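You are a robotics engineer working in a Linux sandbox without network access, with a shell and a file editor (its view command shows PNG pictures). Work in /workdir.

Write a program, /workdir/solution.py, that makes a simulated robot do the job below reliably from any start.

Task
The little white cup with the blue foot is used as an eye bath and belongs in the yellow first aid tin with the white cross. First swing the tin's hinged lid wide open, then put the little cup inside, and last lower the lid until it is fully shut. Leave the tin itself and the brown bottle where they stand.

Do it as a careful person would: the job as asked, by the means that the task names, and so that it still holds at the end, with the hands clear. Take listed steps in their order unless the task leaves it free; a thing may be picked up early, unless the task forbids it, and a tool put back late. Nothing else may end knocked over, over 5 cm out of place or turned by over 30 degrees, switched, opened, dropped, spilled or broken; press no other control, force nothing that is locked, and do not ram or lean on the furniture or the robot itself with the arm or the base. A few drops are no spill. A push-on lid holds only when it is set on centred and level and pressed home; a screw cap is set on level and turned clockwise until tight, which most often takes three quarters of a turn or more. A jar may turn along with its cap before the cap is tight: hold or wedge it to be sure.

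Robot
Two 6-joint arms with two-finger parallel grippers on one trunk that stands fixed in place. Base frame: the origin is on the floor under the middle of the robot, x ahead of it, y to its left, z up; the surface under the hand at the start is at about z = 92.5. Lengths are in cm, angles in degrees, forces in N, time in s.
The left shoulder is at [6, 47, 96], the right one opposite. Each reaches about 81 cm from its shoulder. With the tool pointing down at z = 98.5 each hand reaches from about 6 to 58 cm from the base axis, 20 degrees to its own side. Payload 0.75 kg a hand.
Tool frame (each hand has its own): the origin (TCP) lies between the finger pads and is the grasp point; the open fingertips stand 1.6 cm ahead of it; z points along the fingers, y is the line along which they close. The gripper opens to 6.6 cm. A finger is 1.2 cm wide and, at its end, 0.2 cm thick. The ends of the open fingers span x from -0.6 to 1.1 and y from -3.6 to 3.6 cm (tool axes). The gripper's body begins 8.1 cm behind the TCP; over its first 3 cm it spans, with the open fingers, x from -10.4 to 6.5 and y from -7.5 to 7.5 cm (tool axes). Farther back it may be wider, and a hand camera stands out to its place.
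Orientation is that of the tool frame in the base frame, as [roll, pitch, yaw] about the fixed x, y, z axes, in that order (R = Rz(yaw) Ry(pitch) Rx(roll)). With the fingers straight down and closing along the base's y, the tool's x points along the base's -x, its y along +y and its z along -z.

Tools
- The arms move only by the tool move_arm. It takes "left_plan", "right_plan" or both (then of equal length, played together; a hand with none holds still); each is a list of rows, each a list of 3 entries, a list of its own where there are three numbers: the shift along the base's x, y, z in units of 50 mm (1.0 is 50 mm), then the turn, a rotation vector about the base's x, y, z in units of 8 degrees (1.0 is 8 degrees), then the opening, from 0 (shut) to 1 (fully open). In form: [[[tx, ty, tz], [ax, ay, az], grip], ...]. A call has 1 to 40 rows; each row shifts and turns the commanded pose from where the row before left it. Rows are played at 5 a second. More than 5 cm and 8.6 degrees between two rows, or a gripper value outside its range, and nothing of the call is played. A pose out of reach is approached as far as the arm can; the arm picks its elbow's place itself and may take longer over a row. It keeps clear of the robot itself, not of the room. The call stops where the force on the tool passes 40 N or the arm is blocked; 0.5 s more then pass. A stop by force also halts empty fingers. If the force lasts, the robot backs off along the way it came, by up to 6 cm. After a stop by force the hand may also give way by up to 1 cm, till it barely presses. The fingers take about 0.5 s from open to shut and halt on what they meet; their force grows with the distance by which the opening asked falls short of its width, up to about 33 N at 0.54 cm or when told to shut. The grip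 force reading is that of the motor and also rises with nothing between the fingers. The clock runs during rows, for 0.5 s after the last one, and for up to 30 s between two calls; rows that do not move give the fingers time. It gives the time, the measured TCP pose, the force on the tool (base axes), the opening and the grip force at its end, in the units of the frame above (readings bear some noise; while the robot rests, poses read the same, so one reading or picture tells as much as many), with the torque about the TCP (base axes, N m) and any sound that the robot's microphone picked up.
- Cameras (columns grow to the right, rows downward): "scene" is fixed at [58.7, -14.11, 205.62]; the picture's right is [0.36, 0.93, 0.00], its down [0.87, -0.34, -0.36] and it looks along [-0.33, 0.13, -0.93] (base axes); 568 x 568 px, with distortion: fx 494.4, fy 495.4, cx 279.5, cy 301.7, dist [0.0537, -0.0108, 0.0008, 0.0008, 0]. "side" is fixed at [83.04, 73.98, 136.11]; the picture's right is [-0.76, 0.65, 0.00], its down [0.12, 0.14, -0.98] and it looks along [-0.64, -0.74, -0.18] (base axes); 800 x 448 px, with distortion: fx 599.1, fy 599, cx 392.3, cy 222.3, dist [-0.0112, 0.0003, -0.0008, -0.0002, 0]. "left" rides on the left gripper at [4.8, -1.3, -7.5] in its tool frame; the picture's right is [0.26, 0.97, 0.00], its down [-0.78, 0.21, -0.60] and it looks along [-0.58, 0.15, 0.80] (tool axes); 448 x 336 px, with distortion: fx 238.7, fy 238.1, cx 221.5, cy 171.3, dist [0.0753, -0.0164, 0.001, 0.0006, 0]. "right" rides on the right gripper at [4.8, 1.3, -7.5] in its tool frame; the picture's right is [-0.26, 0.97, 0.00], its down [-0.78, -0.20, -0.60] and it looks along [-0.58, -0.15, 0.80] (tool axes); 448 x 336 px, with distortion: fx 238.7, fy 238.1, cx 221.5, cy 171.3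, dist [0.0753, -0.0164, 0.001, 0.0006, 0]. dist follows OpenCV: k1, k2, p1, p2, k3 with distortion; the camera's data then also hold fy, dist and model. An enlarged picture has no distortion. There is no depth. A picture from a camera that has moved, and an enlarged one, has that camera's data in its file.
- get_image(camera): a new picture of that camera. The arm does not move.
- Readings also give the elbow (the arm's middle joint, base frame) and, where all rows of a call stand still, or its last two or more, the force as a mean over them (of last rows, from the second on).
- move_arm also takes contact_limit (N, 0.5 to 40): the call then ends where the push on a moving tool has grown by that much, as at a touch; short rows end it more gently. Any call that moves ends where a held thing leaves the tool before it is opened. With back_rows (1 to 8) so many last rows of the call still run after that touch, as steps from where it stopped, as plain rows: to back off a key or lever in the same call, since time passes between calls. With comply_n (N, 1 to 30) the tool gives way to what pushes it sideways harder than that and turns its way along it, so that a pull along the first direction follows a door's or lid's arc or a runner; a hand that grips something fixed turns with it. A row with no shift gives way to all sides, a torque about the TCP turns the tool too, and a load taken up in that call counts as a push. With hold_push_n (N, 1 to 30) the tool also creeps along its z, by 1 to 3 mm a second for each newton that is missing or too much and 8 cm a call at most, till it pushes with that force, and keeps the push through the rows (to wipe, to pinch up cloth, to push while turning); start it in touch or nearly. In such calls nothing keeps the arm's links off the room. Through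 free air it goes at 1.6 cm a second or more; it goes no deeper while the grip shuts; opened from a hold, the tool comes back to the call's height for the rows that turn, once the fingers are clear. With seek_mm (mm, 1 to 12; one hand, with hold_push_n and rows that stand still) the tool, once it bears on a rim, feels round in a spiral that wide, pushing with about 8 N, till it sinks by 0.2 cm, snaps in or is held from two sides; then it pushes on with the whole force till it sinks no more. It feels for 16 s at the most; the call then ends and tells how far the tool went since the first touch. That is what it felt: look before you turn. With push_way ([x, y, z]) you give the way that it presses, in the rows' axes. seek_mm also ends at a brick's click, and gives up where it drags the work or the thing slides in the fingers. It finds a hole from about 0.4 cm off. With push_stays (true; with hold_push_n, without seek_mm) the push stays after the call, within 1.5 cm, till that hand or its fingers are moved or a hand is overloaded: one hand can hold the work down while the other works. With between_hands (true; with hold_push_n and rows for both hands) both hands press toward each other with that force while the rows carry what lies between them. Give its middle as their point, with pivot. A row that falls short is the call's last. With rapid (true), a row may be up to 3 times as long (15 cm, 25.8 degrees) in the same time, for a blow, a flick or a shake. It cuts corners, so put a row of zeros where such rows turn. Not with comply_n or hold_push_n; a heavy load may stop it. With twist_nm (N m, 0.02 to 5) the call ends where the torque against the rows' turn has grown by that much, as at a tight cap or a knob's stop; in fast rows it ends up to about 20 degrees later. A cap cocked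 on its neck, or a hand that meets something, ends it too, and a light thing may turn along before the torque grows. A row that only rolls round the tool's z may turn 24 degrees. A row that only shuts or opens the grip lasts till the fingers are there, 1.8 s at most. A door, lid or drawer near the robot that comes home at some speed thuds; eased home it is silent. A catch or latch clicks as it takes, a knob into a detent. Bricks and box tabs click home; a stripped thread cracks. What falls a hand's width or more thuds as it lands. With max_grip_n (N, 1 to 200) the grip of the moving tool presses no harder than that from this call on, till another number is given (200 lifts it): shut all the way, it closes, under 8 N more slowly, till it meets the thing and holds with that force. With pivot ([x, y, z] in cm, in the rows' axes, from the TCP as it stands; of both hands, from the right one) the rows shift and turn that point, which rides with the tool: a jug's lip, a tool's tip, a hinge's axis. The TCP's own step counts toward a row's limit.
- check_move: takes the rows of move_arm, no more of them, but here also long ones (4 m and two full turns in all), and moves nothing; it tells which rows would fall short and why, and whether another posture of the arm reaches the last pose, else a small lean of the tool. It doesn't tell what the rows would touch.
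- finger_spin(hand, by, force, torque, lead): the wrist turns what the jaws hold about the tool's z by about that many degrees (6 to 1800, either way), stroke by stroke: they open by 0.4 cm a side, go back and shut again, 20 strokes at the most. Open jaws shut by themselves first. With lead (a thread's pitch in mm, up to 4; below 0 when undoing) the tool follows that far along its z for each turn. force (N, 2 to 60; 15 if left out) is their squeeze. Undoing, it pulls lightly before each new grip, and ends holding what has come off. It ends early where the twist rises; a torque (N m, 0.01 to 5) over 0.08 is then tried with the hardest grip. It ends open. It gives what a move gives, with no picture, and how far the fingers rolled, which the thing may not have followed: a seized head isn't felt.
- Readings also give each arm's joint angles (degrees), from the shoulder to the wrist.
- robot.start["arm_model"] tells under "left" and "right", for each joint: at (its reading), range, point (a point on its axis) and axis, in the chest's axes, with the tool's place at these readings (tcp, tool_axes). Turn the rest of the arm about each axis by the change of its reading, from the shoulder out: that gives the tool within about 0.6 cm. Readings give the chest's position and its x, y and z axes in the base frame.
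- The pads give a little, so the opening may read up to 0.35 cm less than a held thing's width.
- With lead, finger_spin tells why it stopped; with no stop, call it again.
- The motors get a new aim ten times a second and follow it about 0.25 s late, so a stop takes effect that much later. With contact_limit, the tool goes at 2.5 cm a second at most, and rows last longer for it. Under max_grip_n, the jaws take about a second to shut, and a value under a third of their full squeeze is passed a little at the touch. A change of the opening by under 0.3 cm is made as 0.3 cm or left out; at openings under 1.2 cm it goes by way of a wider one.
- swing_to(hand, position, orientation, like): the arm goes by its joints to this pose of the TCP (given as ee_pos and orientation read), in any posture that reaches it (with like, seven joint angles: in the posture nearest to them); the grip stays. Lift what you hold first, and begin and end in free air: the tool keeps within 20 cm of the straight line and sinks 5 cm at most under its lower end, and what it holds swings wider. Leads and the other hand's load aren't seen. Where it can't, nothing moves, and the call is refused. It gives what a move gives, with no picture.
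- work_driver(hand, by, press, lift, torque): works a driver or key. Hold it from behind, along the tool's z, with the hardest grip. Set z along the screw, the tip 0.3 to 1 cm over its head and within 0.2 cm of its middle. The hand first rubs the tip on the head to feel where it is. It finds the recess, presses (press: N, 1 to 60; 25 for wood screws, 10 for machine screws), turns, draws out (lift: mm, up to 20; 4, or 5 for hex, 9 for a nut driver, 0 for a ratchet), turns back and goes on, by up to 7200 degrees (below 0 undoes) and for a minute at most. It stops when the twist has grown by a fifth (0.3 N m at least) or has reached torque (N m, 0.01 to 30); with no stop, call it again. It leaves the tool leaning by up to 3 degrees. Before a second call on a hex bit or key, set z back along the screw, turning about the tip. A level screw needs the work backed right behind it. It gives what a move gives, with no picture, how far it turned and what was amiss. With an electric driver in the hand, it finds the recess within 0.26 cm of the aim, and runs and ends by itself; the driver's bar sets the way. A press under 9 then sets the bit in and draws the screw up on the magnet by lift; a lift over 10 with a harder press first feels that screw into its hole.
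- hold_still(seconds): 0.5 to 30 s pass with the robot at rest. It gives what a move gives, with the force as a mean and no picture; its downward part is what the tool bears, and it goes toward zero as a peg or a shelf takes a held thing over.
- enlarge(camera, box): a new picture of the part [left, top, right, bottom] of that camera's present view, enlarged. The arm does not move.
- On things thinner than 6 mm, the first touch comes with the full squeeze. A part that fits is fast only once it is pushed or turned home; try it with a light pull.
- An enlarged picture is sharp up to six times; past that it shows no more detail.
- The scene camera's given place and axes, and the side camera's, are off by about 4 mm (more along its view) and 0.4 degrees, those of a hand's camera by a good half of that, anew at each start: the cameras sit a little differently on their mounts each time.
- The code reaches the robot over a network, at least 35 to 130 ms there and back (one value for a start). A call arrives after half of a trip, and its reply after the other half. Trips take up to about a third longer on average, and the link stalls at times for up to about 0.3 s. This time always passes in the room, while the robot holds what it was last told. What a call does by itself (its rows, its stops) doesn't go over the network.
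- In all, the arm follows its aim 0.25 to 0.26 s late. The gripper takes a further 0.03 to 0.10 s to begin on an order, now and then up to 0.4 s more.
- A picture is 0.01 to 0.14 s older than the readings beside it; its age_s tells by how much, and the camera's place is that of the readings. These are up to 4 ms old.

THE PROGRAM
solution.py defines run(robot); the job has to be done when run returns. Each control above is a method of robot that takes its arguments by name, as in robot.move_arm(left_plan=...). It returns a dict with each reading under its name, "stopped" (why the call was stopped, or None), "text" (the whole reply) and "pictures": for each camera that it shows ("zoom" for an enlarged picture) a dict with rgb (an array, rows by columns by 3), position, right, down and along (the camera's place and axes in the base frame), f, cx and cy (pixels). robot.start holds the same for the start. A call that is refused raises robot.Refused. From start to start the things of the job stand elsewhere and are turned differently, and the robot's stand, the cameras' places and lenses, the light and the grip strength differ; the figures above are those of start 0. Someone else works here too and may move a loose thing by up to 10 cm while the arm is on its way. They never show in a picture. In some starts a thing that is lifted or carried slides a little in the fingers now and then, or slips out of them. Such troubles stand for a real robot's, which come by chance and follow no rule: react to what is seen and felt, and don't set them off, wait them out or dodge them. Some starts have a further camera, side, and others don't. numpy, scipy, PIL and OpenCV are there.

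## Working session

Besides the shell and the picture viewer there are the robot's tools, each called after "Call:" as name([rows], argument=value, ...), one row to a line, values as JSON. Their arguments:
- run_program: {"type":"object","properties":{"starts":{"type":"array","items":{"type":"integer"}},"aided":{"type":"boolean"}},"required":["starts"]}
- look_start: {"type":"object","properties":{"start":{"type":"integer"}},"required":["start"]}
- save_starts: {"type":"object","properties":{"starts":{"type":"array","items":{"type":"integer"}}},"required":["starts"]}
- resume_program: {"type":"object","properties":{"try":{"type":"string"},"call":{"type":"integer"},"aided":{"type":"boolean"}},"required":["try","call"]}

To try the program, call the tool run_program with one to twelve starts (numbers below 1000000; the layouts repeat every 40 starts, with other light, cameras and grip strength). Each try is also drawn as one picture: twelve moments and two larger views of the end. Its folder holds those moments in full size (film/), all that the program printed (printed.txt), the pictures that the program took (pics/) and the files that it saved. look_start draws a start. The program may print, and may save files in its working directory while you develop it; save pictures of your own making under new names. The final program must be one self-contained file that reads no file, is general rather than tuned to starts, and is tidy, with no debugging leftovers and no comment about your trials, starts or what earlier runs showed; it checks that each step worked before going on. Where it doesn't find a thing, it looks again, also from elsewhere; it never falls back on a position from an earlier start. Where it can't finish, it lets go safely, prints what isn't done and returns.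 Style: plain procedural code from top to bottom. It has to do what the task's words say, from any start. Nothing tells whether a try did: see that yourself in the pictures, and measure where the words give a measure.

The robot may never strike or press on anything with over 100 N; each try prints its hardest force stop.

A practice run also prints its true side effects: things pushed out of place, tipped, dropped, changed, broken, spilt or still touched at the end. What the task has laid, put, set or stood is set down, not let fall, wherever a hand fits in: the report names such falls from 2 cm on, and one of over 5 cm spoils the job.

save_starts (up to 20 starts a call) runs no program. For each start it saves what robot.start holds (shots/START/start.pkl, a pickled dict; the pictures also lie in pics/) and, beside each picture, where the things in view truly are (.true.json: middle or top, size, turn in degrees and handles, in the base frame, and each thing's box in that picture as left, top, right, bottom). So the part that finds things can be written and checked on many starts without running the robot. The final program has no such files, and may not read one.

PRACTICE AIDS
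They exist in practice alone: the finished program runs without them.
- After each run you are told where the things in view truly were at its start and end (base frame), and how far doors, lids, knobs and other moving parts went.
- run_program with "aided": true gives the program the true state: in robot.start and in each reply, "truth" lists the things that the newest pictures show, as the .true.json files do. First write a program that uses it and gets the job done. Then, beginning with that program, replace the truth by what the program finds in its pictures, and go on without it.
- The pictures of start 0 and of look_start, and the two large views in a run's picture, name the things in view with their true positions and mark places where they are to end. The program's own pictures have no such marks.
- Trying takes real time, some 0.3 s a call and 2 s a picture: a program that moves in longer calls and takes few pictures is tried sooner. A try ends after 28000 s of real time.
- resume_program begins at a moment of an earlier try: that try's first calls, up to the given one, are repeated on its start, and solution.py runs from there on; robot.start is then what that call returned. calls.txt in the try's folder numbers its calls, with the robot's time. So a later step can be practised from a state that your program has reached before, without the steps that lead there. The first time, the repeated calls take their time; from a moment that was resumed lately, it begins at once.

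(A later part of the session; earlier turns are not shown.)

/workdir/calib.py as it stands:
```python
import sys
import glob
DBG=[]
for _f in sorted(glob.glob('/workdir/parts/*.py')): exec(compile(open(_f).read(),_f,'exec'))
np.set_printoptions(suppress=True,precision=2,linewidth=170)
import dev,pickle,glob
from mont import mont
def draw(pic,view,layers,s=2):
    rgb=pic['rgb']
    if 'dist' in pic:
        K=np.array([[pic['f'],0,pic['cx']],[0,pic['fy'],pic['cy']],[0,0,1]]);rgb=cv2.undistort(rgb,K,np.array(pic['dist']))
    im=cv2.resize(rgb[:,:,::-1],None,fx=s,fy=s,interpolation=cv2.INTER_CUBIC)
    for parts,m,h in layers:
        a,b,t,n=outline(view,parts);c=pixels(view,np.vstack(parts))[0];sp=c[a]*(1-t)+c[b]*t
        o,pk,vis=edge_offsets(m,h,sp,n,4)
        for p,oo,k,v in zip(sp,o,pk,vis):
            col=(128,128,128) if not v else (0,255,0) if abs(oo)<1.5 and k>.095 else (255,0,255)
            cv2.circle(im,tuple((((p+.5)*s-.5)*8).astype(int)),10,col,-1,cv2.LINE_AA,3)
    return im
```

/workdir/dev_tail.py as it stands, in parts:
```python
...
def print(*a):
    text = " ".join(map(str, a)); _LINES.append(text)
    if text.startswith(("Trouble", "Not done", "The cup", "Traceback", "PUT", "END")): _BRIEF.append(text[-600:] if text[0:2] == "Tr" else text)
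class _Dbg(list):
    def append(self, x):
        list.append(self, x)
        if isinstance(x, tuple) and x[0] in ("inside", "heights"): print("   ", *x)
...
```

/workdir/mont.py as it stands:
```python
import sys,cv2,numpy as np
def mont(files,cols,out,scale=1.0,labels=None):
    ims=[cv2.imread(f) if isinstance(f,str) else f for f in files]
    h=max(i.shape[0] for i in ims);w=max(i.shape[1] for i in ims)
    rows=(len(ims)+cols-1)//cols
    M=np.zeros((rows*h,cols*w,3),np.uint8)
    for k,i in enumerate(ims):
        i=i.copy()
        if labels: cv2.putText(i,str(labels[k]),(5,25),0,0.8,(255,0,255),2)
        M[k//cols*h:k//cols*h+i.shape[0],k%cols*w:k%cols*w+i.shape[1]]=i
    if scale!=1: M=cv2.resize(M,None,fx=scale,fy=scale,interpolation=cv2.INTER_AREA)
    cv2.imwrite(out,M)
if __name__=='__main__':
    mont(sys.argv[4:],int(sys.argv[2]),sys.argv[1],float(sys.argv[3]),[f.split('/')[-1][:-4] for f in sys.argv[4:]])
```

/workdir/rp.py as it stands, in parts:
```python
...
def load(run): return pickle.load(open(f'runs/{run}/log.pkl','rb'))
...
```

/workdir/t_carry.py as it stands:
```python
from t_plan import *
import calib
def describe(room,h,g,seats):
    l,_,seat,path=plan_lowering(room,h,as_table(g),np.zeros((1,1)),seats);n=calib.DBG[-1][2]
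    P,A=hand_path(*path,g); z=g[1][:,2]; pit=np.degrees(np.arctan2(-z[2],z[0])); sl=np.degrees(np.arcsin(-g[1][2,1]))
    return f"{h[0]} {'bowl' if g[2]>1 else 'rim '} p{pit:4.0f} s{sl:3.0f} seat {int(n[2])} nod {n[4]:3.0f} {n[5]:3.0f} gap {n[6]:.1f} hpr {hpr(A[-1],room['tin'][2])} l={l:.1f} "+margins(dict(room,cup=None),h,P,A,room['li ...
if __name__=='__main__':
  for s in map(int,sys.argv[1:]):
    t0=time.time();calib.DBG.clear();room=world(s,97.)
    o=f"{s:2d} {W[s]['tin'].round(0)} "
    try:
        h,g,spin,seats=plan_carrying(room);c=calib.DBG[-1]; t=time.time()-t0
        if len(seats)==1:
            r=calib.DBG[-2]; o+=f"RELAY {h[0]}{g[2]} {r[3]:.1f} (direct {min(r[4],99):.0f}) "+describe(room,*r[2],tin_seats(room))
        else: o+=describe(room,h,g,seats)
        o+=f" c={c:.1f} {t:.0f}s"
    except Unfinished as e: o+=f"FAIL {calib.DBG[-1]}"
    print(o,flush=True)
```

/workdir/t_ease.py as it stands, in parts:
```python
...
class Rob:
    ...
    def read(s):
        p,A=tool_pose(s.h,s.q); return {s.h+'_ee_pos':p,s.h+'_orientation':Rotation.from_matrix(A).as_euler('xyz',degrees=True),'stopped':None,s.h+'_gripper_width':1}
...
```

View /workdir/m.png

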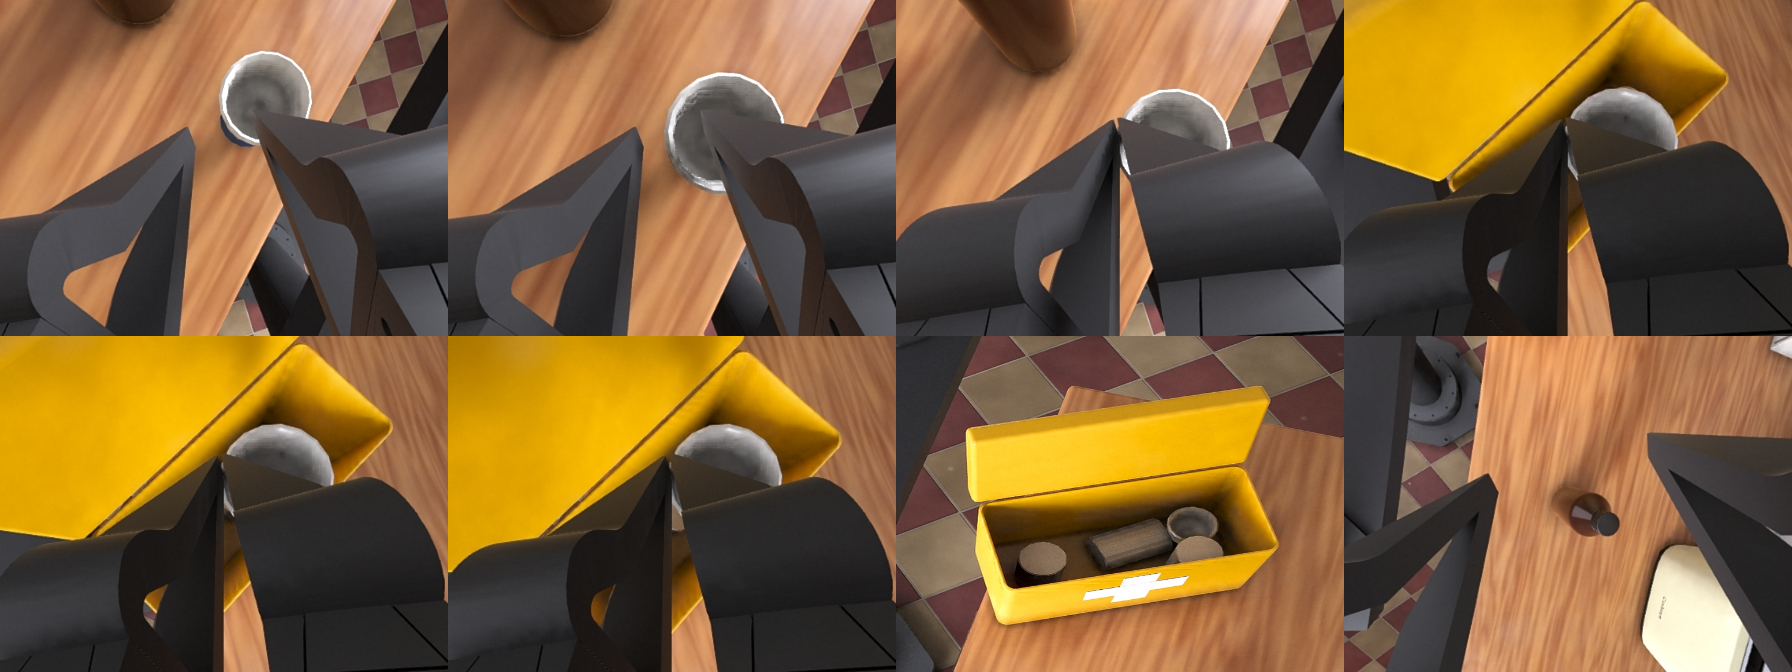

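```bash
cd /workdir; python3 - <<'E'
import cv2,json
from mont import mont
ims=[];lab=[]
for s,ns in ((328,('143_right','149_right','156_right','165_right','177_right','184_right','197_zoom','207_right')),(331,('112_right','119_right','128_zoom','154_right','165_right','196_right','201_right','231_zoom'))):
    R=f'runs/026_start{s}/pics/'
    for n in ns:
        ims.append(cv2.resize(cv2.imread(R+n+'.png'),(448,336))); lab.append(f'{s} {n}')
        j=json.load(open(R+n+'.json')); print(s,n,j['position'],j['along'])
mont(ims,4,'m.png',labels=lab)
E
```

```text
328 143_right [27.7, -16.45, 99.58] [0.9896, -0.127, -0.0669]
328 149_right [27.94, -16.21, 104.64] [0.9893, -0.1267, -0.0732]
328 156_right [47.46, -25.51, 114.05] [0.0097, 0.995, 0.0988]
328 165_right [50.04, -14.69, 115.64] [-0.0221, 0.9938, 0.109]
328 177_right [50.92, -14.08, 110.92] [-0.1006, 0.9949, 0.0114]
328 184_right [51.12, -13.68, 108.74] [-0.0992, 0.9948, -0.0216]
328 197_zoom [57.98, 9.6, 207.98] [-0.2105, -0.2045, -0.956]
328 207_right [35.48, -25.94, 133.38] [0.2822, -0.1194, -0.9519]
331 112_right [36.16, -12.86, 99.64] [0.9775, -0.2088, -0.03]
331 119_right [36.33, -12.8, 104.69] [0.9793, -0.1999, -0.0308]
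331 128_zoom [17.86, -11.48, 208.66] [0.1648, 0.1532, -0.9744]
331 154_right [47.5, -23.76, 103.39] [-0.1472, -0.0513, -0.9878]
331 165_right [47.36, -23.64, 108.57] [-0.1397, -0.0507, -0.9889]
331 196_right [26.36, 7.7, 111.29] [0.9982, 0.054, 0.0283]
331 201_right [26.86, 7.7, 109.67] [0.998, 0.0558, -0.0295]
331 231_zoom [17.86, -11.48, 208.66] [0.1648, 0.1532, -0.9744]
```

View /workdir/m.png

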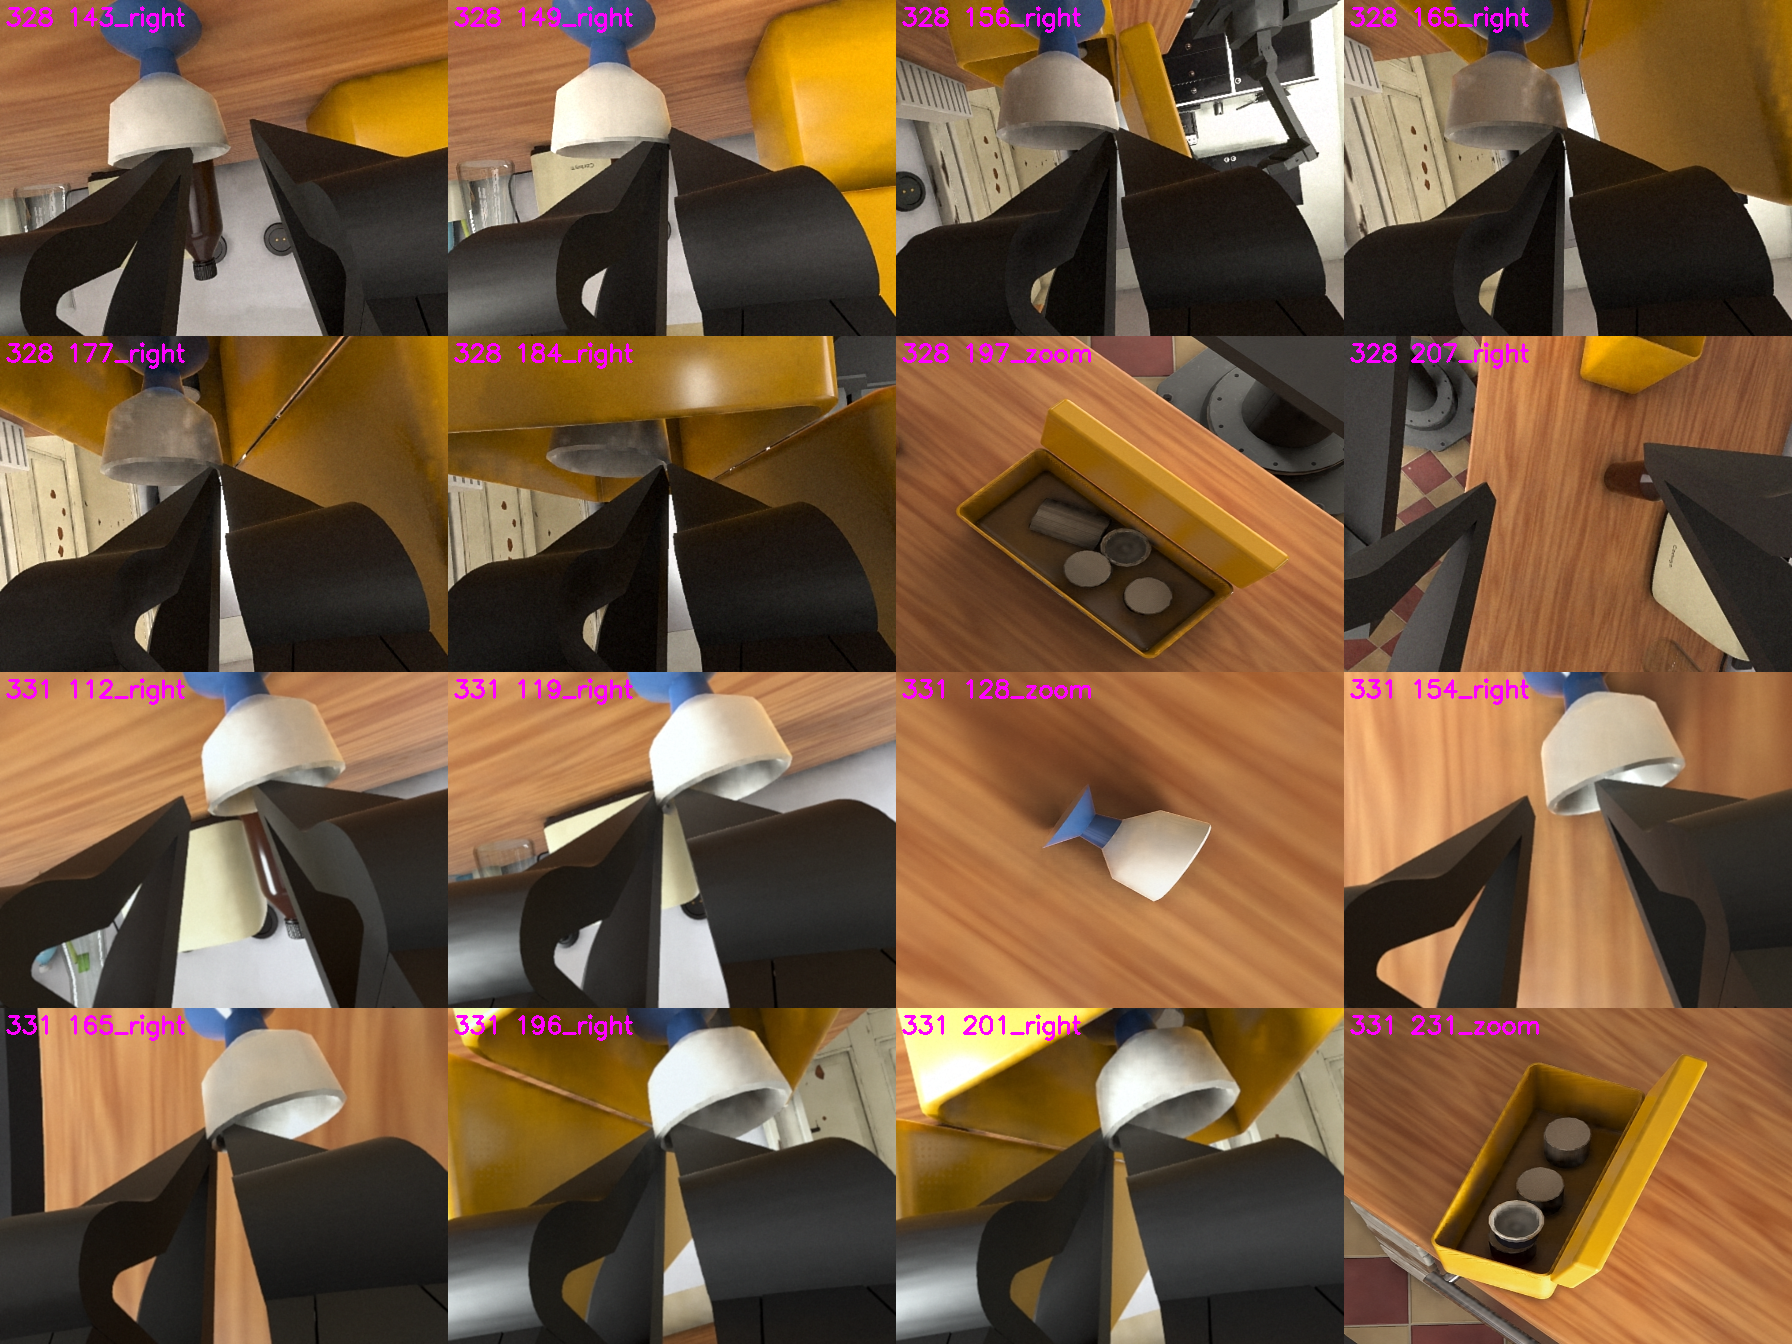

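```bash
cd /workdir; export OMP_NUM_THREADS=1; python3 - <<'E'
import glob,re,collections
D=collections.defaultdict(list)
for f in sorted(glob.glob('runs/*/printed.txt')):
    r,s=re.match(r'runs/(\d+)_start(\d+)',f).groups()
    if int(r)<19: continue
    t=open(f).read()
    D[int(s)%40].append(f"{s}({int(r)}):{'S'*t.count('slipped')}{'L'*t.count('left the tool')}{'h'*t.count('has shifted')}{'M'*min(t.count('where it was seen')-t.count('show the tin'),2)}")
for k in sorted(D): print(k,D[k])
E
(python3 t_carry.py $(seq 0 19) > c0.txt &  python3 t_carry.py $(seq 20 39) > c1.txt; wait); cat c0.txt c1.txt
```

```text
0 ['40(19):', '240(23):', '320(25):']
1 ['41(19):', '321(25):']
2 ['42(19):', '322(25):M']
3 ['123(20):', '323(26):']
4 ['124(20):', '324(26):S']
5 ['125(20):', '325(26):SSLM']
6 ['46(19):MM', '326(26):']
7 ['327(26):']
8 ['248(23):M', '328(26):S']
9 ['129(20):', '129(22):M', '329(26):']
10 ['130(20):', '330(26):']
11 ['51(19):SSLM', '51(22):', '251(23):', '331(26):S']
12 ['132(20):', '332(26):M']
13 ['133(20):', '133(22):SM', '253(23):', '333(26):']
14 ['54(19):MM', '334(26):']
15 ['135(20):']
16 ['136(20):']
17 ['137(20):']
18 ['138(20):', '258(23):']
20 ['140(20):M', '300(24):']
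21 ['301(24):']
22 ['142(22):', '302(24):']
23 ['63(19):MM', '263(23):', '303(24):']
24 ['304(24):']
25 ['65(19):MM', '305(24):']
26 ['146(22):', '266(23):M', '306(24):']
27 ['147(22):', '307(24):M']
28 ['148(22):', '308(24):M']
29 ['69(19):', '309(24):']
30 ['70(19):M', '310(24):', '350(25):M']
31 ['151(22):', '311(24):']
32 ['152(22):', '312(25):M']
33 ['273(23):', '313(25):']
34 ['154(22):M', '274(23):', '314(25):']
35 ['75(19):', '315(25):M']
36 ['276(23):', '316(25):']
37 ['77(19):', '317(25):']
38 ['158(22):', '278(23):', '318(25):']
39 ['159(22):', '279(23):', '319(25):']
 0 [34. 10. 17.] r rim  p  40 s  3 seat 0 nod   1   4 gap 0.6 hpr  109 41    1 l=3.6 slack 0.9 arm 1.7 tip 0.7 back 23.6 c=4.8 24s
 1 [  56.   13. -124.] l rim  p 131 s-13 seat 1 nod  -1  -1 gap 0.1 hpr  127 49  161 l=0.1 slack 2.3 arm 2.2 tip 1.7 back 8.9 c=1.2 10s
 2 [ 40.  14. -42.] r rim  p 131 s-13 seat 1 nod   6   1 gap 0.2 hpr  119 42  161 l=1.8 slack 1.2 arm 1.4 tip 1.3 back 22.5 c=2.9 60s
 3 [  38.   18. -151.] l rim  p  49 s-13 seat 0 nod   3  -1 gap 0.1 hpr -153 52   20 l=0.3 slack 2.1 arm 2.1 tip 1.4 back 26.0 c=1.7 27s
 4 [ 42.   6. -59.] r rim  p 126 s-13 seat 1 nod   0   0 gap 0.1 hpr  126 53  158 l=0.1 slack 2.3 arm 2.2 tip 1.8 back 17.0 c=1.1 11s
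 5 [43.  6. -7.] r rim  p  45 s  3 seat 0 nod   4   3 gap 0.3 hpr  118 49   -0 l=2.4 slack 1.0 arm 1.8 tip 0.7 back 15.7 c=3.6 21s
 6 [56. 22. 33.] l rim  p  45 s -3 seat 2 nod   5  -3 gap 0.3 hpr -118 50    1 l=2.3 slack 4.6 arm 1.7 tip 0.7 back 3.9 c=3.4 23s
 7 [ 41.   1. -84.] r rim  p 116 s-13 seat 1 nod   0   0 gap 0.1 hpr  145 62  151 l=0.1 slack 2.4 arm 2.9 tip 1.7 back 30.8 c=0.9 12s
 8 [53.  3. -5.] r rim  p  40 s  3 seat 0 nod  -4   5 gap 0.7 hpr  101 36    2 l=4.7 slack 0.8 arm 1.6 tip 0.6 back 10.6 c=5.9 32s
 9 [ 52.   7. -71.] r rim  p  45 s  3 seat 0 nod   2   4 gap 0.3 hpr  117 47    1 l=2.5 slack 1.1 arm 1.9 tip 0.6 back 12.9 c=3.7 32s
10 [ 40.   6. -50.] r rim  p 126 s-13 seat 1 nod   1  -0 gap 0.1 hpr  126 52  158 l=0.1 slack 2.3 arm 2.2 tip 1.7 back 26.4 c=1.1 10s
11 [ 43.  13. 112.] r rim  p  40 s -3 seat 2 nod  -4  -5 gap 0.7 hpr  -99 36   -2 l=5.0 slack 0.8 arm 1.3 tip 0.6 back 33.6 c=6.2 28s
12 [  51.    0. -100.] r rim  p 131 s-13 seat 1 nod  -2  -0 gap 0.1 hpr  149 50  160 l=0.3 slack 2.1 arm 2.2 tip 1.4 back 17.0 c=1.4 9s
13 [40.  4. 35.] l rim  p  44 s-13 seat 1 nod   5  -1 gap 0.2 hpr -153 48   19 l=0.8 slack 1.7 arm 1.9 tip 1.3 back 14.9 c=2.2 36s
14 [59. 13. 27.] RELAY r4.7 1.6 (direct 98) l rim  p  50 s -3 seat 2 nod   3  -3 gap 0.2 hpr -118 53    1 l=2.5 slack 0.9 arm 1.3 tip 0.7 back 15.3 c=6.7 23s
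15 [53. 26. 89.] l bowl p  55 s -0 seat 1 nod   4   0 gap 0.1 hpr -179 59    0 l=0.5 slack 2.0 arm 2.8 tip 1.3 back 16.2 c=0.8 7s
16 [ 34.  17. -22.] RELAY l4.7 0.8 (direct 3) l bowl p 100 s -0 seat 1 nod   1  -0 gap 0.1 hpr -167 79 -179 l=0.1 slack 2.2 arm 2.1 tip 1.5 back 21.3 c=2.5 51s
17 [ 43.  -3. -18.] r rim  p 126 s-13 seat 1 nod   1   0 gap 0.1 hpr  126 52  158 l=0.2 slack 2.3 arm 2.2 tip 1.7 back 9.4 c=1.2 8s
18 [ 57.   7. -64.] r rim  p  40 s  3 seat 0 nod   3   4 gap 0.5 hpr  117 43    2 l=2.8 slack 1.1 arm 2.2 tip 0.7 back 27.5 c=4.0 23s
19 [  47.   13. -179.] RELAY r4.7 0.4 (direct 4) l bowl p 110 s -0 seat 1 nod   0   0 gap 0.1 hpr  178 70  180 l=0.1 slack 2.3 arm 3.3 tip 1.5 back 25.5 c=2.2 19s
20 [ 41.  15. -94.] r rim  p  40 s -3 seat 0 nod   1  -4 gap 0.4 hpr  164 41   -2 l=2.4 slack 1.1 arm 3.0 tip 0.7 back 20.0 c=3.7 33s
21 [  42.   -1. -143.] r bowl p  60 s -0 seat 1 nod   2   0 gap 0.1 hpr -180 62    0 l=0.2 slack 2.2 arm 2.3 tip 1.4 back 16.6 c=0.5 6s
22 [ 44.  -8. -54.] r rim  p 110 s -8 seat 1 nod   0   0 gap 0.1 hpr  132 68  158 l=0.0 slack 2.3 arm 2.3 tip 2.1 back 19.2 c=0.8 12s
23 [60. 22. 13.] l rim  p  40 s -3 seat 2 nod   2  -3 gap 0.6 hpr -112 42   -0 l=3.4 slack 0.9 arm 1.9 tip 0.6 back 15.4 c=4.6 19s
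24 [  53.   24. -173.] l bowl p  60 s -0 seat 1 nod   2   0 gap 0.1 hpr -180 62    0 l=0.1 slack 3.4 arm 2.2 tip 1.5 back 10.6 c=0.6 6s
25 [40.  2. 64.] RELAY l4.7 8.1 (direct 12) l rim  p 110 s 13 seat 1 nod   0  -0 gap 0.1 hpr -126 66 -146 l=0.0 slack 2.3 arm 2.3 tip 2.4 back 35.2 c=10.4 46s
26 [  47.   13. -112.] RELAY r4.7 1.0 (direct 6) l rim  p 120 s -8 seat 1 nod   0   0 gap 0.1 hpr  131 59  164 l=0.0 slack 2.3 arm 2.2 tip 1.8 back 25.5 c=3.4 30s
27 [  39.    7. -156.] r rim  p  55 s -8 seat 1 nod  -1   0 gap 0.1 hpr -151 53   14 l=0.1 slack 2.3 arm 2.8 tip 1.6 back 21.2 c=1.1 11s
28 [ 36.   9. 176.] r rim  p 126 s 13 seat 1 nod   1  -0 gap 0.1 hpr -126 52 -158 l=0.1 slack 2.3 arm 2.2 tip 1.7 back 32.2 c=1.1 8s
29 [ 60.   8. 135.] RELAY r4.7 1.2 (direct 6) l rim  p  45 s -3 seat 1 nod   2  -1 gap 0.3 hpr -169 47    3 l=0.9 slack 1.5 arm 2.6 tip 1.0 back 9.5 c=4.8 31s
30 [48. -0. 58.] RELAY r4.7 2.3 (direct 59) l rim  p 126 s 13 seat 1 nod   1  -0 gap 0.1 hpr -126 52 -158 l=0.1 slack 2.4 arm 2.2 tip 1.7 back 9.8 c=4.9 39s
31 [  53.   13. -100.] RELAY r4.7 1.2 (direct 10) l rim  p 131 s-13 seat 1 nod  -0  -0 gap 0.1 hpr  125 48  160 l=0.3 slack 2.0 arm 1.9 tip 1.6 back 16.1 c=4.1 30s
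32 [ 50.   4. 116.] r rim  p  40 s -3 seat 2 nod   5  -3 gap 0.5 hpr -118 45   -0 l=2.6 slack 1.2 arm 2.2 tip 0.7 back 18.7 c=4.9 39s
33 [ 54.   2. -32.] r rim  p  45 s  3 seat 0 nod   4   3 gap 0.4 hpr  117 49   -0 l=2.4 slack 1.0 arm 1.7 tip 0.8 back 8.8 c=3.6 23s
34 [ 50.   6. -92.] r rim  p 131 s-13 seat 1 nod   4  -0 gap 0.3 hpr  144 45  162 l=1.6 slack 1.2 arm 1.8 tip 1.0 back 9.0 c=2.6 22s
35 [50.  4. 21.] RELAY r4.7 1.1 (direct 57) l rim  p  50 s -3 seat 2 nod   4  -3 gap 0.2 hpr -119 54    1 l=2.4 slack 0.9 arm 1.4 tip 0.7 back 16.5 c=6.2 40s
36 [ 38.  -8. 158.] r bowl p 105 s -0 seat 1 nod   1  -1 gap 0.1 hpr -169 74 -178 l=0.2 slack 2.3 arm 2.3 tip 1.5 back 29.2 c=0.3 8s
37 [52. 10. 89.] l rim  p  49 s-13 seat 1 nod   3  -1 gap 0.1 hpr -153 52   20 l=0.3 slack 2.7 arm 2.1 tip 1.5 back 23.0 c=1.6 29s
38 [ 49.   2. 144.] r rim  p 131 s 13 seat 1 nod   0   1 gap 0.1 hpr -125 48 -161 l=0.3 slack 2.1 arm 1.9 tip 1.5 back 13.7 c=1.4 11s
39 [43. -0. 46.] RELAY r4.7 2.0 (direct 50) l rim  p 121 s 13 seat 1 nod   1  -0 gap 0.1 hpr -126 57 -155 l=0.1 slack 2.4 arm 2.2 tip 2.0 back 19.8 c=4.5 34s
```

Call:
run_program(starts=[335,336,337,338,339,340,341,342,343,344,345,346])

```text
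start 335: the program ran to its end; ended at 484 s after 332 calls; force stops 0; side effects: none; picture: runs/027_start335/film.png
truly, at the start (base frame, cm): first aid tin lid middle [52.9, 26.5, 107.8], turned to -0.0 degrees (shut 0.0, open 100.0); egg cup middle [39.6, -7.5, 95.1], turned -106.0 degrees; first aid tin middle [52.9, 26.3, 99.5], turned 179.0 degrees; dishwasher start button middle [30.0, -32.7, 78.6], slid to -0.0 (shut 0.0, open 0.2); toaster lever middle [71.0, -38.9, 104.7], slid to -0.0 (shut 0.0, open 7.2); glass carafe middle [70.0, -60.0, 106.0], turned -90.0 degrees
truly, at the end (base frame, cm): first aid tin lid middle [52.8, 25.9, 107.8], turned to -0.0 degrees (shut 0.0, open 100.0); egg cup middle [52.9, 25.5, 102.5], turned -128.0 degrees; first aid tin middle [52.8, 25.7, 99.5], turned -178.0 degrees; bandage roll middle [45.8, 25.5, 96.4]; bandage roll middle [52.8, 25.7, 96.4]; dishwasher start button middle [30.0, -32.7, 78.6], slid to -0.0 (shut 0.0, open 0.2); bandage roll middle [59.8, 25.9, 96.4]; toaster lever middle [71.0, -38.9, 104.7], slid to -0.0 (shut 0.0, open 7.2); glass carafe middle [70.0, -60.0, 106.0], turned -90.0 degrees
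truly, parts that move: first aid tin lid turns from 0 (shut) to 100 (open) degrees: -0 at the start, -0 to 96.5 on the way, -0 at the end; dishwasher start button slides from 0 (shut) to 2 (open) mm: -0 at the start, -0 to -0 on the way, -0 at the end; toaster lever slides from 0 (shut) to 72 (open) mm: -0 at the start, -0 to -0 on the way, -0 at the end; kitchen light switch turns from 0 (shut) to 90 (open) degrees: 0 at the start, 0 to 0 on the way, 0 at the end
Trouble: the fingertip missed the lid's lip
Trouble: the fingertip missed the lid's lip
Trouble: the hand camera doesn't show the tin where it was seen
The cup is in the tin and the lid is shut.

start 336: the program ran to its end; ended at 517 s after 279 calls; force stops 1, the hardest at 40 N; side effects: none; picture: runs/027_start336/film.png
truly, at the start (base frame, cm): first aid tin lid middle [34.4, 17.1, 107.8], turned to -0.0 degrees (shut 0.0, open 100.0); egg cup middle [32.1, -13.7, 95.1], turned -4.0 degrees; first aid tin middle [34.3, 17.2, 99.5], turned 68.0 degrees; medicine bottle middle [48.9, -20.0, 101.0], turned -90.0 degrees; toaster lever middle [71.0, -38.9, 104.7], slid to -0.0 (shut 0.0, open 7.2); glass carafe middle [70.0, -60.0, 106.0], turned -90.0 degrees
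truly, at the end (base frame, cm): first aid tin lid middle [26.3, 20.2, 112.0], turned to 99.4 degrees (shut 0.0, open 100.0); egg cup middle [56.0, 27.7, 95.1], turned 7.0 degrees; first aid tin middle [33.3, 17.2, 99.5], turned 67.0 degrees; bandage roll middle [36.0, 23.7, 96.4]; bandage roll middle [33.3, 17.2, 96.4]; medicine bottle middle [48.9, -20.0, 101.0], turned -90.0 degrees; bandage roll middle [30.6, 10.8, 96.4]; toaster lever middle [71.0, -38.9, 104.7], slid to -0.0 (shut 0.0, open 7.2); glass carafe middle [70.0, -60.0, 106.0], turned -90.0 degrees
truly, parts that move: first aid tin lid turns from 0 (shut) to 100 (open) degrees: -0 at the start, -0 to 99.4 on the way, 99.4 at the end; toaster lever slides from 0 (shut) to 72 (open) mm: -0 at the start, -0 to -0 on the way, -0 at the end; dishwasher program dial turns from 0 (shut) to 240 (open) degrees: 0 at the start, 0 to 0 on the way, 0 at the end; kitchen light switch turns from 0 (shut) to 90 (open) degrees: 0 at the start, 0 to 0 on the way, 0 at the end
Trouble: the cup isn't where it was seen
Trouble: the left arm was stopped (stopped in row 4 (left hand): the force on the tool passed its limit at 40 N (the readings are from after the stop); the commanded pose is now the measured one)
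Trouble: the left arm doesn't get where it should
Trouble: the left arm doesn't get where it should
Trouble: the left arm doesn't get where it should
Trouble: the left arm doesn't get where it should
Trouble: the left arm doesn't get where it should
Trouble: the left arm doesn't get where it should
Trouble: the left arm doesn't get where it should
Trouble: the left arm doesn't get where it should
Trouble: the left arm doesn't get where it should
Not done: putting the cup into the tin, shutting the lid

start 337: the program ran to its end; ended at 327 s after 220 calls; force stops 0; side effects: none; picture: runs/027_start337/film.png
truly, at the start (base frame, cm): first aid tin lid middle [42.9, -3.3, 107.8], turned to -0.0 degrees (shut 0.0, open 100.0); egg cup middle [48.0, -32.0, 95.1], turned -90.0 degrees; first aid tin middle [42.8, -3.3, 99.5], turned 72.0 degrees; medicine bottle middle [62.0, -35.0, 101.0], turned -90.0 degrees
truly, at the end (base frame, cm): first aid tin lid middle [42.7, -3.4, 107.8], turned to -0.0 degrees (shut 0.0, open 100.0); egg cup middle [42.6, -3.1, 102.5], turned 42.0 degrees; first aid tin middle [42.6, -3.3, 99.5], turned 71.0 degrees; medicine bottle middle [62.0, -35.0, 101.0], turned -90.0 degrees; bandage roll middle [40.3, -9.9, 96.4]
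truly, parts that move: first aid tin lid turns from 0 (shut) to 100 (open) degrees: -0 at the start, -0 to 96.5 on the way, -0 at the end; dishwasher program dial turns from 0 (shut) to 240 (open) degrees: 0 at the start, 0 to 0 on the way, 0 at the end
The cup is in the tin and the lid is shut.

start 338: the program ran to its end; ended at 450 s after 288 calls; force stops 0; side effects: none; picture: runs/027_start338/film.png
truly, at the start (base frame, cm): first aid tin lid middle [56.7, 6.7, 107.8], turned to -0.0 degrees (shut 0.0, open 100.0); egg cup middle [61.2, -17.4, 95.1], turned -89.0 degrees; first aid tin middle [56.6, 6.8, 99.5], turned 26.0 degrees; toaster lever middle [71.0, -43.9, 104.7], slid to -0.0 (shut 0.0, open 7.2); medicine bottle middle [63.6, -25.0, 101.0], turned -90.0 degrees; toaster middle [71.0, -40.8, 101.5], turned 0.0 degrees
truly, at the end (base frame, cm): first aid tin lid middle [56.4, 7.0, 107.8], turned to -0.0 degrees (shut 0.0, open 100.0); egg cup middle [50.3, 4.3, 102.5], turned -107.0 degrees; first aid tin middle [56.4, 7.1, 99.5], turned 24.0 degrees; toaster lever middle [71.0, -43.9, 104.7], slid to -0.0 (shut 0.0, open 7.2); medicine bottle middle [63.6, -25.0, 101.0], turned -90.0 degrees; toaster middle [71.0, -40.8, 101.5], turned 0.0 degrees
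truly, parts that move: first aid tin lid turns from 0 (shut) to 100 (open) degrees: -0 at the start, -0 to 98.3 on the way, -0 at the end; toaster lever slides from 0 (shut) to 72 (open) mm: -0 at the start, -0 to -0 on the way, -0 at the end; kitchen light switch turns from 0 (shut) to 90 (open) degrees: 0 at the start, 0 to 0 on the way, 0 at the end; toaster browning dial turns from 0 (shut) to 250 (open) degrees: 100 at the start, 100 to 100 on the way, 100 at the end
Trouble: the cup isn't where it was seen
Trouble: the cup slipped out of the fingers
The cup is in the tin and the lid is shut.

start 339: the program ran to its end; ended at 445 s after 312 calls; force stops 0; side effects: none; picture: runs/027_start339/film.png
truly, at the start (base frame, cm): first aid tin lid middle [47.0, 12.6, 107.8], turned to -0.0 degrees (shut 0.0, open 100.0); egg cup middle [51.7, -8.9, 95.1], turned 92.0 degrees; first aid tin middle [47.1, 12.6, 99.5], turned -89.0 degrees; medicine bottle middle [57.0, -22.7, 101.0], turned -90.0 degrees; dishwasher start button middle [35.0, -22.7, 78.6], slid to -0.0 (shut 0.0, open 0.2)
truly, at the end (base frame, cm): first aid tin lid middle [47.1, 12.6, 107.8], turned to -0.0 degrees (shut 0.0, open 100.0); egg cup middle [47.4, 12.7, 102.5], turned 175.0 degrees; first aid tin middle [47.3, 12.6, 99.5], turned -89.0 degrees; bandage roll middle [47.1, 19.6, 96.4]; medicine bottle middle [57.0, -22.7, 101.0], turned -90.0 degrees; bandage roll middle [47.3, 12.6, 96.4]
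truly, parts that move: first aid tin lid turns from 0 (shut) to 100 (open) degrees: -0 at the start, -0 to 100 on the way, -0 at the end; dishwasher start button slides from 0 (shut) to 2 (open) mm: -0 at the start, -0 to -0 on the way, -0 at the end; toaster cancel button slides from 0 (shut) to 2 (open) mm: -0 at the start, -0 to -0 on the way, -0 at the end; toaster browning dial turns from 0 (shut) to 250 (open) degrees: 100 at the start, 100 to 100 on the way, 100 at the end; kitchen light switch turns from 0 (shut) to 90 (open) degrees: 0 at the start, 0 to 0 on the way, 0 at the end
The cup is in the tin and the lid is shut.

start 340: the program ran to its end; ended at 389 s after 245 calls; force stops 0; side effects: none; picture: runs/027_start340/film.png
truly, at the start (base frame, cm): first aid tin lid middle [41.4, 14.5, 107.8], turned to -0.0 degrees (shut 0.0, open 100.0); egg cup middle [34.3, -24.3, 95.1], turned -42.0 degrees; first aid tin middle [41.4, 14.6, 99.5], turned -4.0 degrees; medicine bottle middle [57.0, -17.7, 101.0], turned -90.0 degrees
truly, at the end (base frame, cm): first aid tin lid middle [41.3, 14.8, 107.8], turned to -0.0 degrees (shut 0.0, open 100.0); egg cup middle [41.2, 15.3, 102.5], turned 45.0 degrees; first aid tin middle [41.4, 14.9, 99.5], turned -5.0 degrees; bandage roll middle [34.4, 15.5, 96.4]; bandage roll middle [41.3, 14.9, 96.4]; bandage roll middle [48.3, 14.3, 96.4]; medicine bottle middle [57.0, -17.7, 101.0], turned -90.0 degrees
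truly, parts that move: first aid tin lid turns from 0 (shut) to 100 (open) degrees: -0 at the start, -0 to 99.7 on the way, -0 at the end
Trouble: the cup isn't where it was seen
The cup is in the tin and the lid is shut.

start 341: the program ran to its end; ended at 307 s after 226 calls; force stops 0; side effects: none; picture: runs/027_start341/film.png
truly, at the start (base frame, cm): first aid tin lid middle [42.2, -1.5, 107.8], turned to -0.0 degrees (shut 0.0, open 100.0); egg cup middle [37.2, -27.1, 95.1], turned -92.0 degrees; first aid tin middle [42.3, -1.4, 99.5], turned -53.0 degrees; medicine bottle middle [47.0, -25.0, 101.0], turned -90.0 degrees; dishwasher start button middle [35.0, -37.7, 78.6], slid to -0.0 (shut 0.0, open 0.2)
truly, at the end (base frame, cm): first aid tin lid middle [42.4, -1.3, 107.8], turned to -0.0 degrees (shut 0.0, open 100.0); egg cup middle [42.7, -1.2, 102.5], turned -121.0 degrees; first aid tin middle [42.5, -1.2, 99.5], turned -54.0 degrees; medicine bottle middle [47.0, -25.0, 101.0], turned -90.0 degrees; dishwasher start button middle [35.0, -37.7, 78.6], slid to -0.0 (shut 0.0, open 0.2)
truly, parts that move: first aid tin lid turns from 0 (shut) to 100 (open) degrees: -0 at the start, -0 to 99.2 on the way, -0 at the end; dishwasher start button slides from 0 (shut) to 2 (open) mm: -0 at the start, -0 to -0 on the way, -0 at the end; kitchen light switch turns from 0 (shut) to 90 (open) degrees: 0 at the start, 0 to 0 on the way, 0 at the end; dishwasher program dial turns from 0 (shut) to 240 (open) degrees: 0 at the start, 0 to 0 on the way, 0 at the end
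The cup is in the tin and the lid is shut.

start 342: the program ran to its end; ended at 309 s after 209 calls; force stops 0; side effects: none; picture: runs/027_start342/film.png
truly, at the start (base frame, cm): first aid tin lid middle [44.2, -8.6, 107.8], turned to -0.0 degrees (shut 0.0, open 100.0); egg cup middle [38.0, -35.2, 95.1], turned -90.0 degrees; first aid tin middle [44.1, -8.5, 99.5], turned 36.0 degrees; medicine bottle middle [52.0, -38.2, 101.0], turned -90.0 degrees; toaster lever middle [71.0, -38.9, 104.7], slid to -0.0 (shut 0.0, open 7.2); glass carafe middle [70.0, -60.0, 106.0], turned -90.0 degrees
truly, at the end (base frame, cm): first aid tin lid middle [43.9, -8.3, 107.8], turned to -0.0 degrees (shut 0.0, open 100.0); egg cup middle [44.1, -8.5, 102.5], turned 60.0 degrees; first aid tin middle [43.8, -8.2, 99.5], turned 35.0 degrees; medicine bottle middle [52.0, -38.2, 101.0], turned -90.0 degrees; bandage roll middle [38.0, -12.2, 96.4]; toaster lever middle [71.0, -38.9, 104.7], slid to -0.0 (shut 0.0, open 7.2); glass carafe middle [70.0, -60.0, 106.0], turned -90.0 degrees
truly, parts that move: first aid tin lid turns from 0 (shut) to 100 (open) degrees: -0 at the start, -0 to 98.3 on the way, -0 at the end; toaster lever slides from 0 (shut) to 72 (open) mm: -0 at the start, -0 to -0 on the way, -0 at the end; dishwasher program dial turns from 0 (shut) to 240 (open) degrees: 0 at the start, 0 to 0 on the way, 0 at the end; toaster browning dial turns from 0 (shut) to 250 (open) degrees: 100 at the start, 100 to 100 on the way, 100 at the end; dishwasher power button slides from 0 (shut) to 2 (open) mm: -0 at the start, -0 to -0 on the way, -0 at the end
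The cup is in the tin and the lid is shut.

start 343: the program ran to its end; ended at 347 s after 248 calls; force stops 0; side effects: none; picture: runs/027_start343/film.png
truly, at the start (base frame, cm): first aid tin lid middle [59.8, 22.3, 107.8], turned to -0.0 degrees (shut 0.0, open 100.0); egg cup middle [46.3, -10.4, 95.1], turned 79.0 degrees; first aid tin middle [59.7, 22.3, 99.5], turned 103.0 degrees
truly, at the end (base frame, cm): first aid tin lid middle [59.3, 22.0, 107.8], turned to -0.0 degrees (shut 0.0, open 100.0); egg cup middle [57.5, 28.8, 102.5], turned 41.0 degrees; first aid tin middle [59.2, 22.0, 99.5], turned 105.0 degrees; bandage roll middle [57.3, 28.7, 96.4]; bandage roll middle [59.2, 22.0, 96.4]
truly, parts that move: first aid tin lid turns from 0 (shut) to 100 (open) degrees: -0 at the start, -0 to 99.1 on the way, -0 at the end; kitchen light switch turns from 0 (shut) to 90 (open) degrees: 0 at the start, 0 to 0 on the way, 0 at the end; toaster lever slides from 0 (shut) to 72 (open) mm: -0 at the start, -0 to -0 on the way, -0 at the end
The cup is in the tin and the lid is shut.

start 344: the program ran to its end; ended at 298 s after 214 calls; force stops 0; side effects: none; picture: runs/027_start344/film.png
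truly, at the start (base frame, cm): first aid tin lid middle [52.6, 24.0, 107.8], turned to -0.0 degrees (shut 0.0, open 100.0); egg cup middle [46.9, 1.9, 95.1], turned -109.0 degrees; first aid tin middle [52.7, 24.0, 99.5], turned -83.0 degrees
truly, at the end (base frame, cm): first aid tin lid middle [52.7, 23.9, 107.8], turned to -0.0 degrees (shut 0.0, open 100.0); egg cup middle [52.7, 23.6, 102.5], turned -94.0 degrees; first aid tin middle [52.8, 23.9, 99.5], turned -83.0 degrees; bandage roll middle [52.0, 30.9, 96.4]; bandage roll middle [52.8, 23.9, 96.4]; bandage roll middle [53.7, 17.0, 96.4]
truly, parts that move: first aid tin lid turns from 0 (shut) to 100 (open) degrees: -0 at the start, -0 to 97.6 on the way, -0 at the end; kitchen light switch turns from 0 (shut) to 90 (open) degrees: 0 at the start, 0 to 0 on the way, 0 at the end
The cup is in the tin and the lid is shut.

start 345: the program ran to its end; ended at 529 s after 334 calls; force stops 0; side effects: none; picture: runs/027_start345/film.png
truly, at the start (base frame, cm): first aid tin lid middle [40.4, 1.9, 107.8], turned to -0.0 degrees (shut 0.0, open 100.0); egg cup middle [35.8, -17.7, 95.1], turned -179.0 degrees; first aid tin middle [40.3, 1.8, 99.5], turned 154.0 degrees; medicine bottle middle [48.7, -15.0, 101.0], turned -90.0 degrees
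truly, at the end (base frame, cm): first aid tin lid middle [40.1, 1.7, 107.8], turned to -0.0 degrees (shut 0.0, open 100.0); egg cup middle [40.3, 1.6, 102.5], turned -16.0 degrees; first aid tin middle [40.1, 1.6, 99.5], turned 155.0 degrees; medicine bottle middle [48.7, -15.0, 101.0], turned -90.0 degrees
truly, parts that move: first aid tin lid turns from 0 (shut) to 100 (open) degrees: -0 at the start, -0 to 98.2 on the way, -0 at the end; dishwasher program dial turns from 0 (shut) to 240 (open) degrees: 0 at the start, 0 to 0 on the way, 0 at the end; dishwasher power button slides from 0 (shut) to 2 (open) mm: -0 at the start, -0 to -0 on the way, -0 at the end; toaster lever slides from 0 (shut) to 72 (open) mm: -0 at the start, -0 to -0 on the way, -0 at the end; toaster cancel button slides from 0 (shut) to 2 (open) mm: -0 at the start, -0 to -0 on the way, -0 at the end
Trouble: the cup isn't where it was seen
The cup is in the tin and the lid is shut.

start 346: the program ran to its end; ended at 490 s after 283 calls; force stops 0; side effects: none; picture: runs/027_start346/film.png
truly, at the start (base frame, cm): first aid tin lid middle [47.1, 12.8, 107.8], turned to -0.0 degrees (shut 0.0, open 100.0); egg cup middle [35.3, -26.9, 95.1], turned 109.0 degrees; first aid tin middle [47.2, 12.9, 99.5], turned -22.0 degrees; medicine bottle middle [57.0, -25.3, 101.0], turned -90.0 degrees
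truly, at the end (base frame, cm): first aid tin lid middle [47.1, 12.9, 107.8], turned to -0.0 degrees (shut 0.0, open 100.0); egg cup middle [44.4, 12.9, 95.0], turned 144.0 degrees; first aid tin middle [47.2, 13.1, 99.5], turned -22.0 degrees; bandage roll middle [38.7, 17.2, 96.4]; medicine bottle middle [57.0, -25.3, 101.0], turned -90.0 degrees; bandage roll middle [48.0, 11.7, 96.4]
truly, parts that move: first aid tin lid turns from 0 (shut) to 100 (open) degrees: -0 at the start, -0 to 100 on the way, -0 at the end
Trouble: the cup slipped out of the fingers
The cup is in the tin and the lid is shut.
```

```bash
cd /workdir
ls runs/027_start336/pics | grep png | tr '\n' ' '; sed -n '185,279p' runs/027_start336/calls.txt | tr '\n' ';'; ls runs/027_start336/film
```

```text
000_left.png 000_right.png 000_scene.png 000_side.png 001_scene.png 002_zoom.png 009_left.png 010_zoom.png 018_right.png 022_right.png 026_right.png 037_right.png 061_right.png 092_scene.png 104_scene.png 105_zoom.png 110_left.png 127_left.png 134_left.png 150_scene.png 151_zoom.png 158_left.png 168_left.png 174_left.png 180_left.png 200_left.png 203_left.png 275_scene.png 276_zoom.png 292_scene.png 293_zoom.png 185 307.9 s move_arm;186 309.2 s move_arm;187 310.6 s move_arm;188 312.0 s move_arm;189 313.3 s move_arm;190 314.7 s move_arm;191 316.0 s move_arm;192 317.4 s move_arm;193 318.7 s move_arm;194 320.1 s move_arm;195 321.5 s move_arm;196 322.8 s move_arm;197 324.2 s move_arm;198 325.6 s move_arm;199 327.5 s move_arm;200 328.8 s move_arm;201 330.4 s move_arm;202 331.8 s move_arm;203 333.2 s move_arm;204 334.6 s move_arm;205 335.9 s move_arm;206 337.3 s move_arm;207 338.6 s move_arm;208 340.0 s move_arm;209 341.4 s move_arm;210 342.7 s move_arm;211 344.1 s move_arm;212 346.0 s move_arm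;213 347.6 s move_arm;214 348.9 s move_arm;215 350.3 s move_arm;216 351.6 s move_arm;217 353.0 s move_arm;218 354.3 s move_arm;219 355.7 s move_arm;220 357.2 s move_arm;221 358.8 s move_arm;222 360.4 s move_arm;223 362.3 s move_arm;224 363.2 s move_arm;225 364.4 s move_arm;226 365.1 s move_arm;227 365.9 s move_arm;228 366.6 s move_arm;229 367.4 s move_arm;230 368.2 s move_arm;231 369.1 s move_arm;232 369.9 s move_arm;233 370.6 s move_arm;234 371.4 s move_arm;235 372.2 s move_arm;236 375.5 s move_arm;237 376.3 s move_arm;238 378.4 s move_arm;239 381.1 s move_arm;240 383.6 s move_arm;241 386.3 s move_arm;242 389.3 s move_arm;243 391.3 s move_arm;244 392.1 s move_arm;245 392.9 s move_arm;246 395.1 s move_arm;247 395.1 s get_image;248 396.9 s enlarge;249 426.7 s move_arm;250 429.9 s move_arm;251 433.0 s move_arm;252 436.9 s move_arm;253 440.0 s move_arm;254 442.0 s move_arm;255 443.9 s move_arm;256 445.7 s move_arm;257 447.5 s move_arm;258 449.2 s move_arm;259 450.8 s move_arm;260 451.6 s move_arm;261 452.3 s move_arm;262 452.4 s get_image;263 455.4 s enlarge;264 488.3 s move_arm;265 491.8 s move_arm;266 494.5 s move_arm;267 497.9 s move_arm;268 501.2 s move_arm;269 503.1 s move_arm;270 505.0 s move_arm;271 506.8 s move_arm;272 508.7 s move_arm;273 510.4 s move_arm;274 511.8 s move_arm;275 513.4 s move_arm;276 514.2 s move_arm;277 515.7 s move_arm;278 516.4 s move_arm;279 517.2 s move_arm;00_0s.png
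01_51s.png
02_67s.png
03_88s.png
04_101s.png
05_162s.png
06_190s.png
07_255s.png
08_313s.png
09_389s.png
10_449s.png
11_517s.png
```

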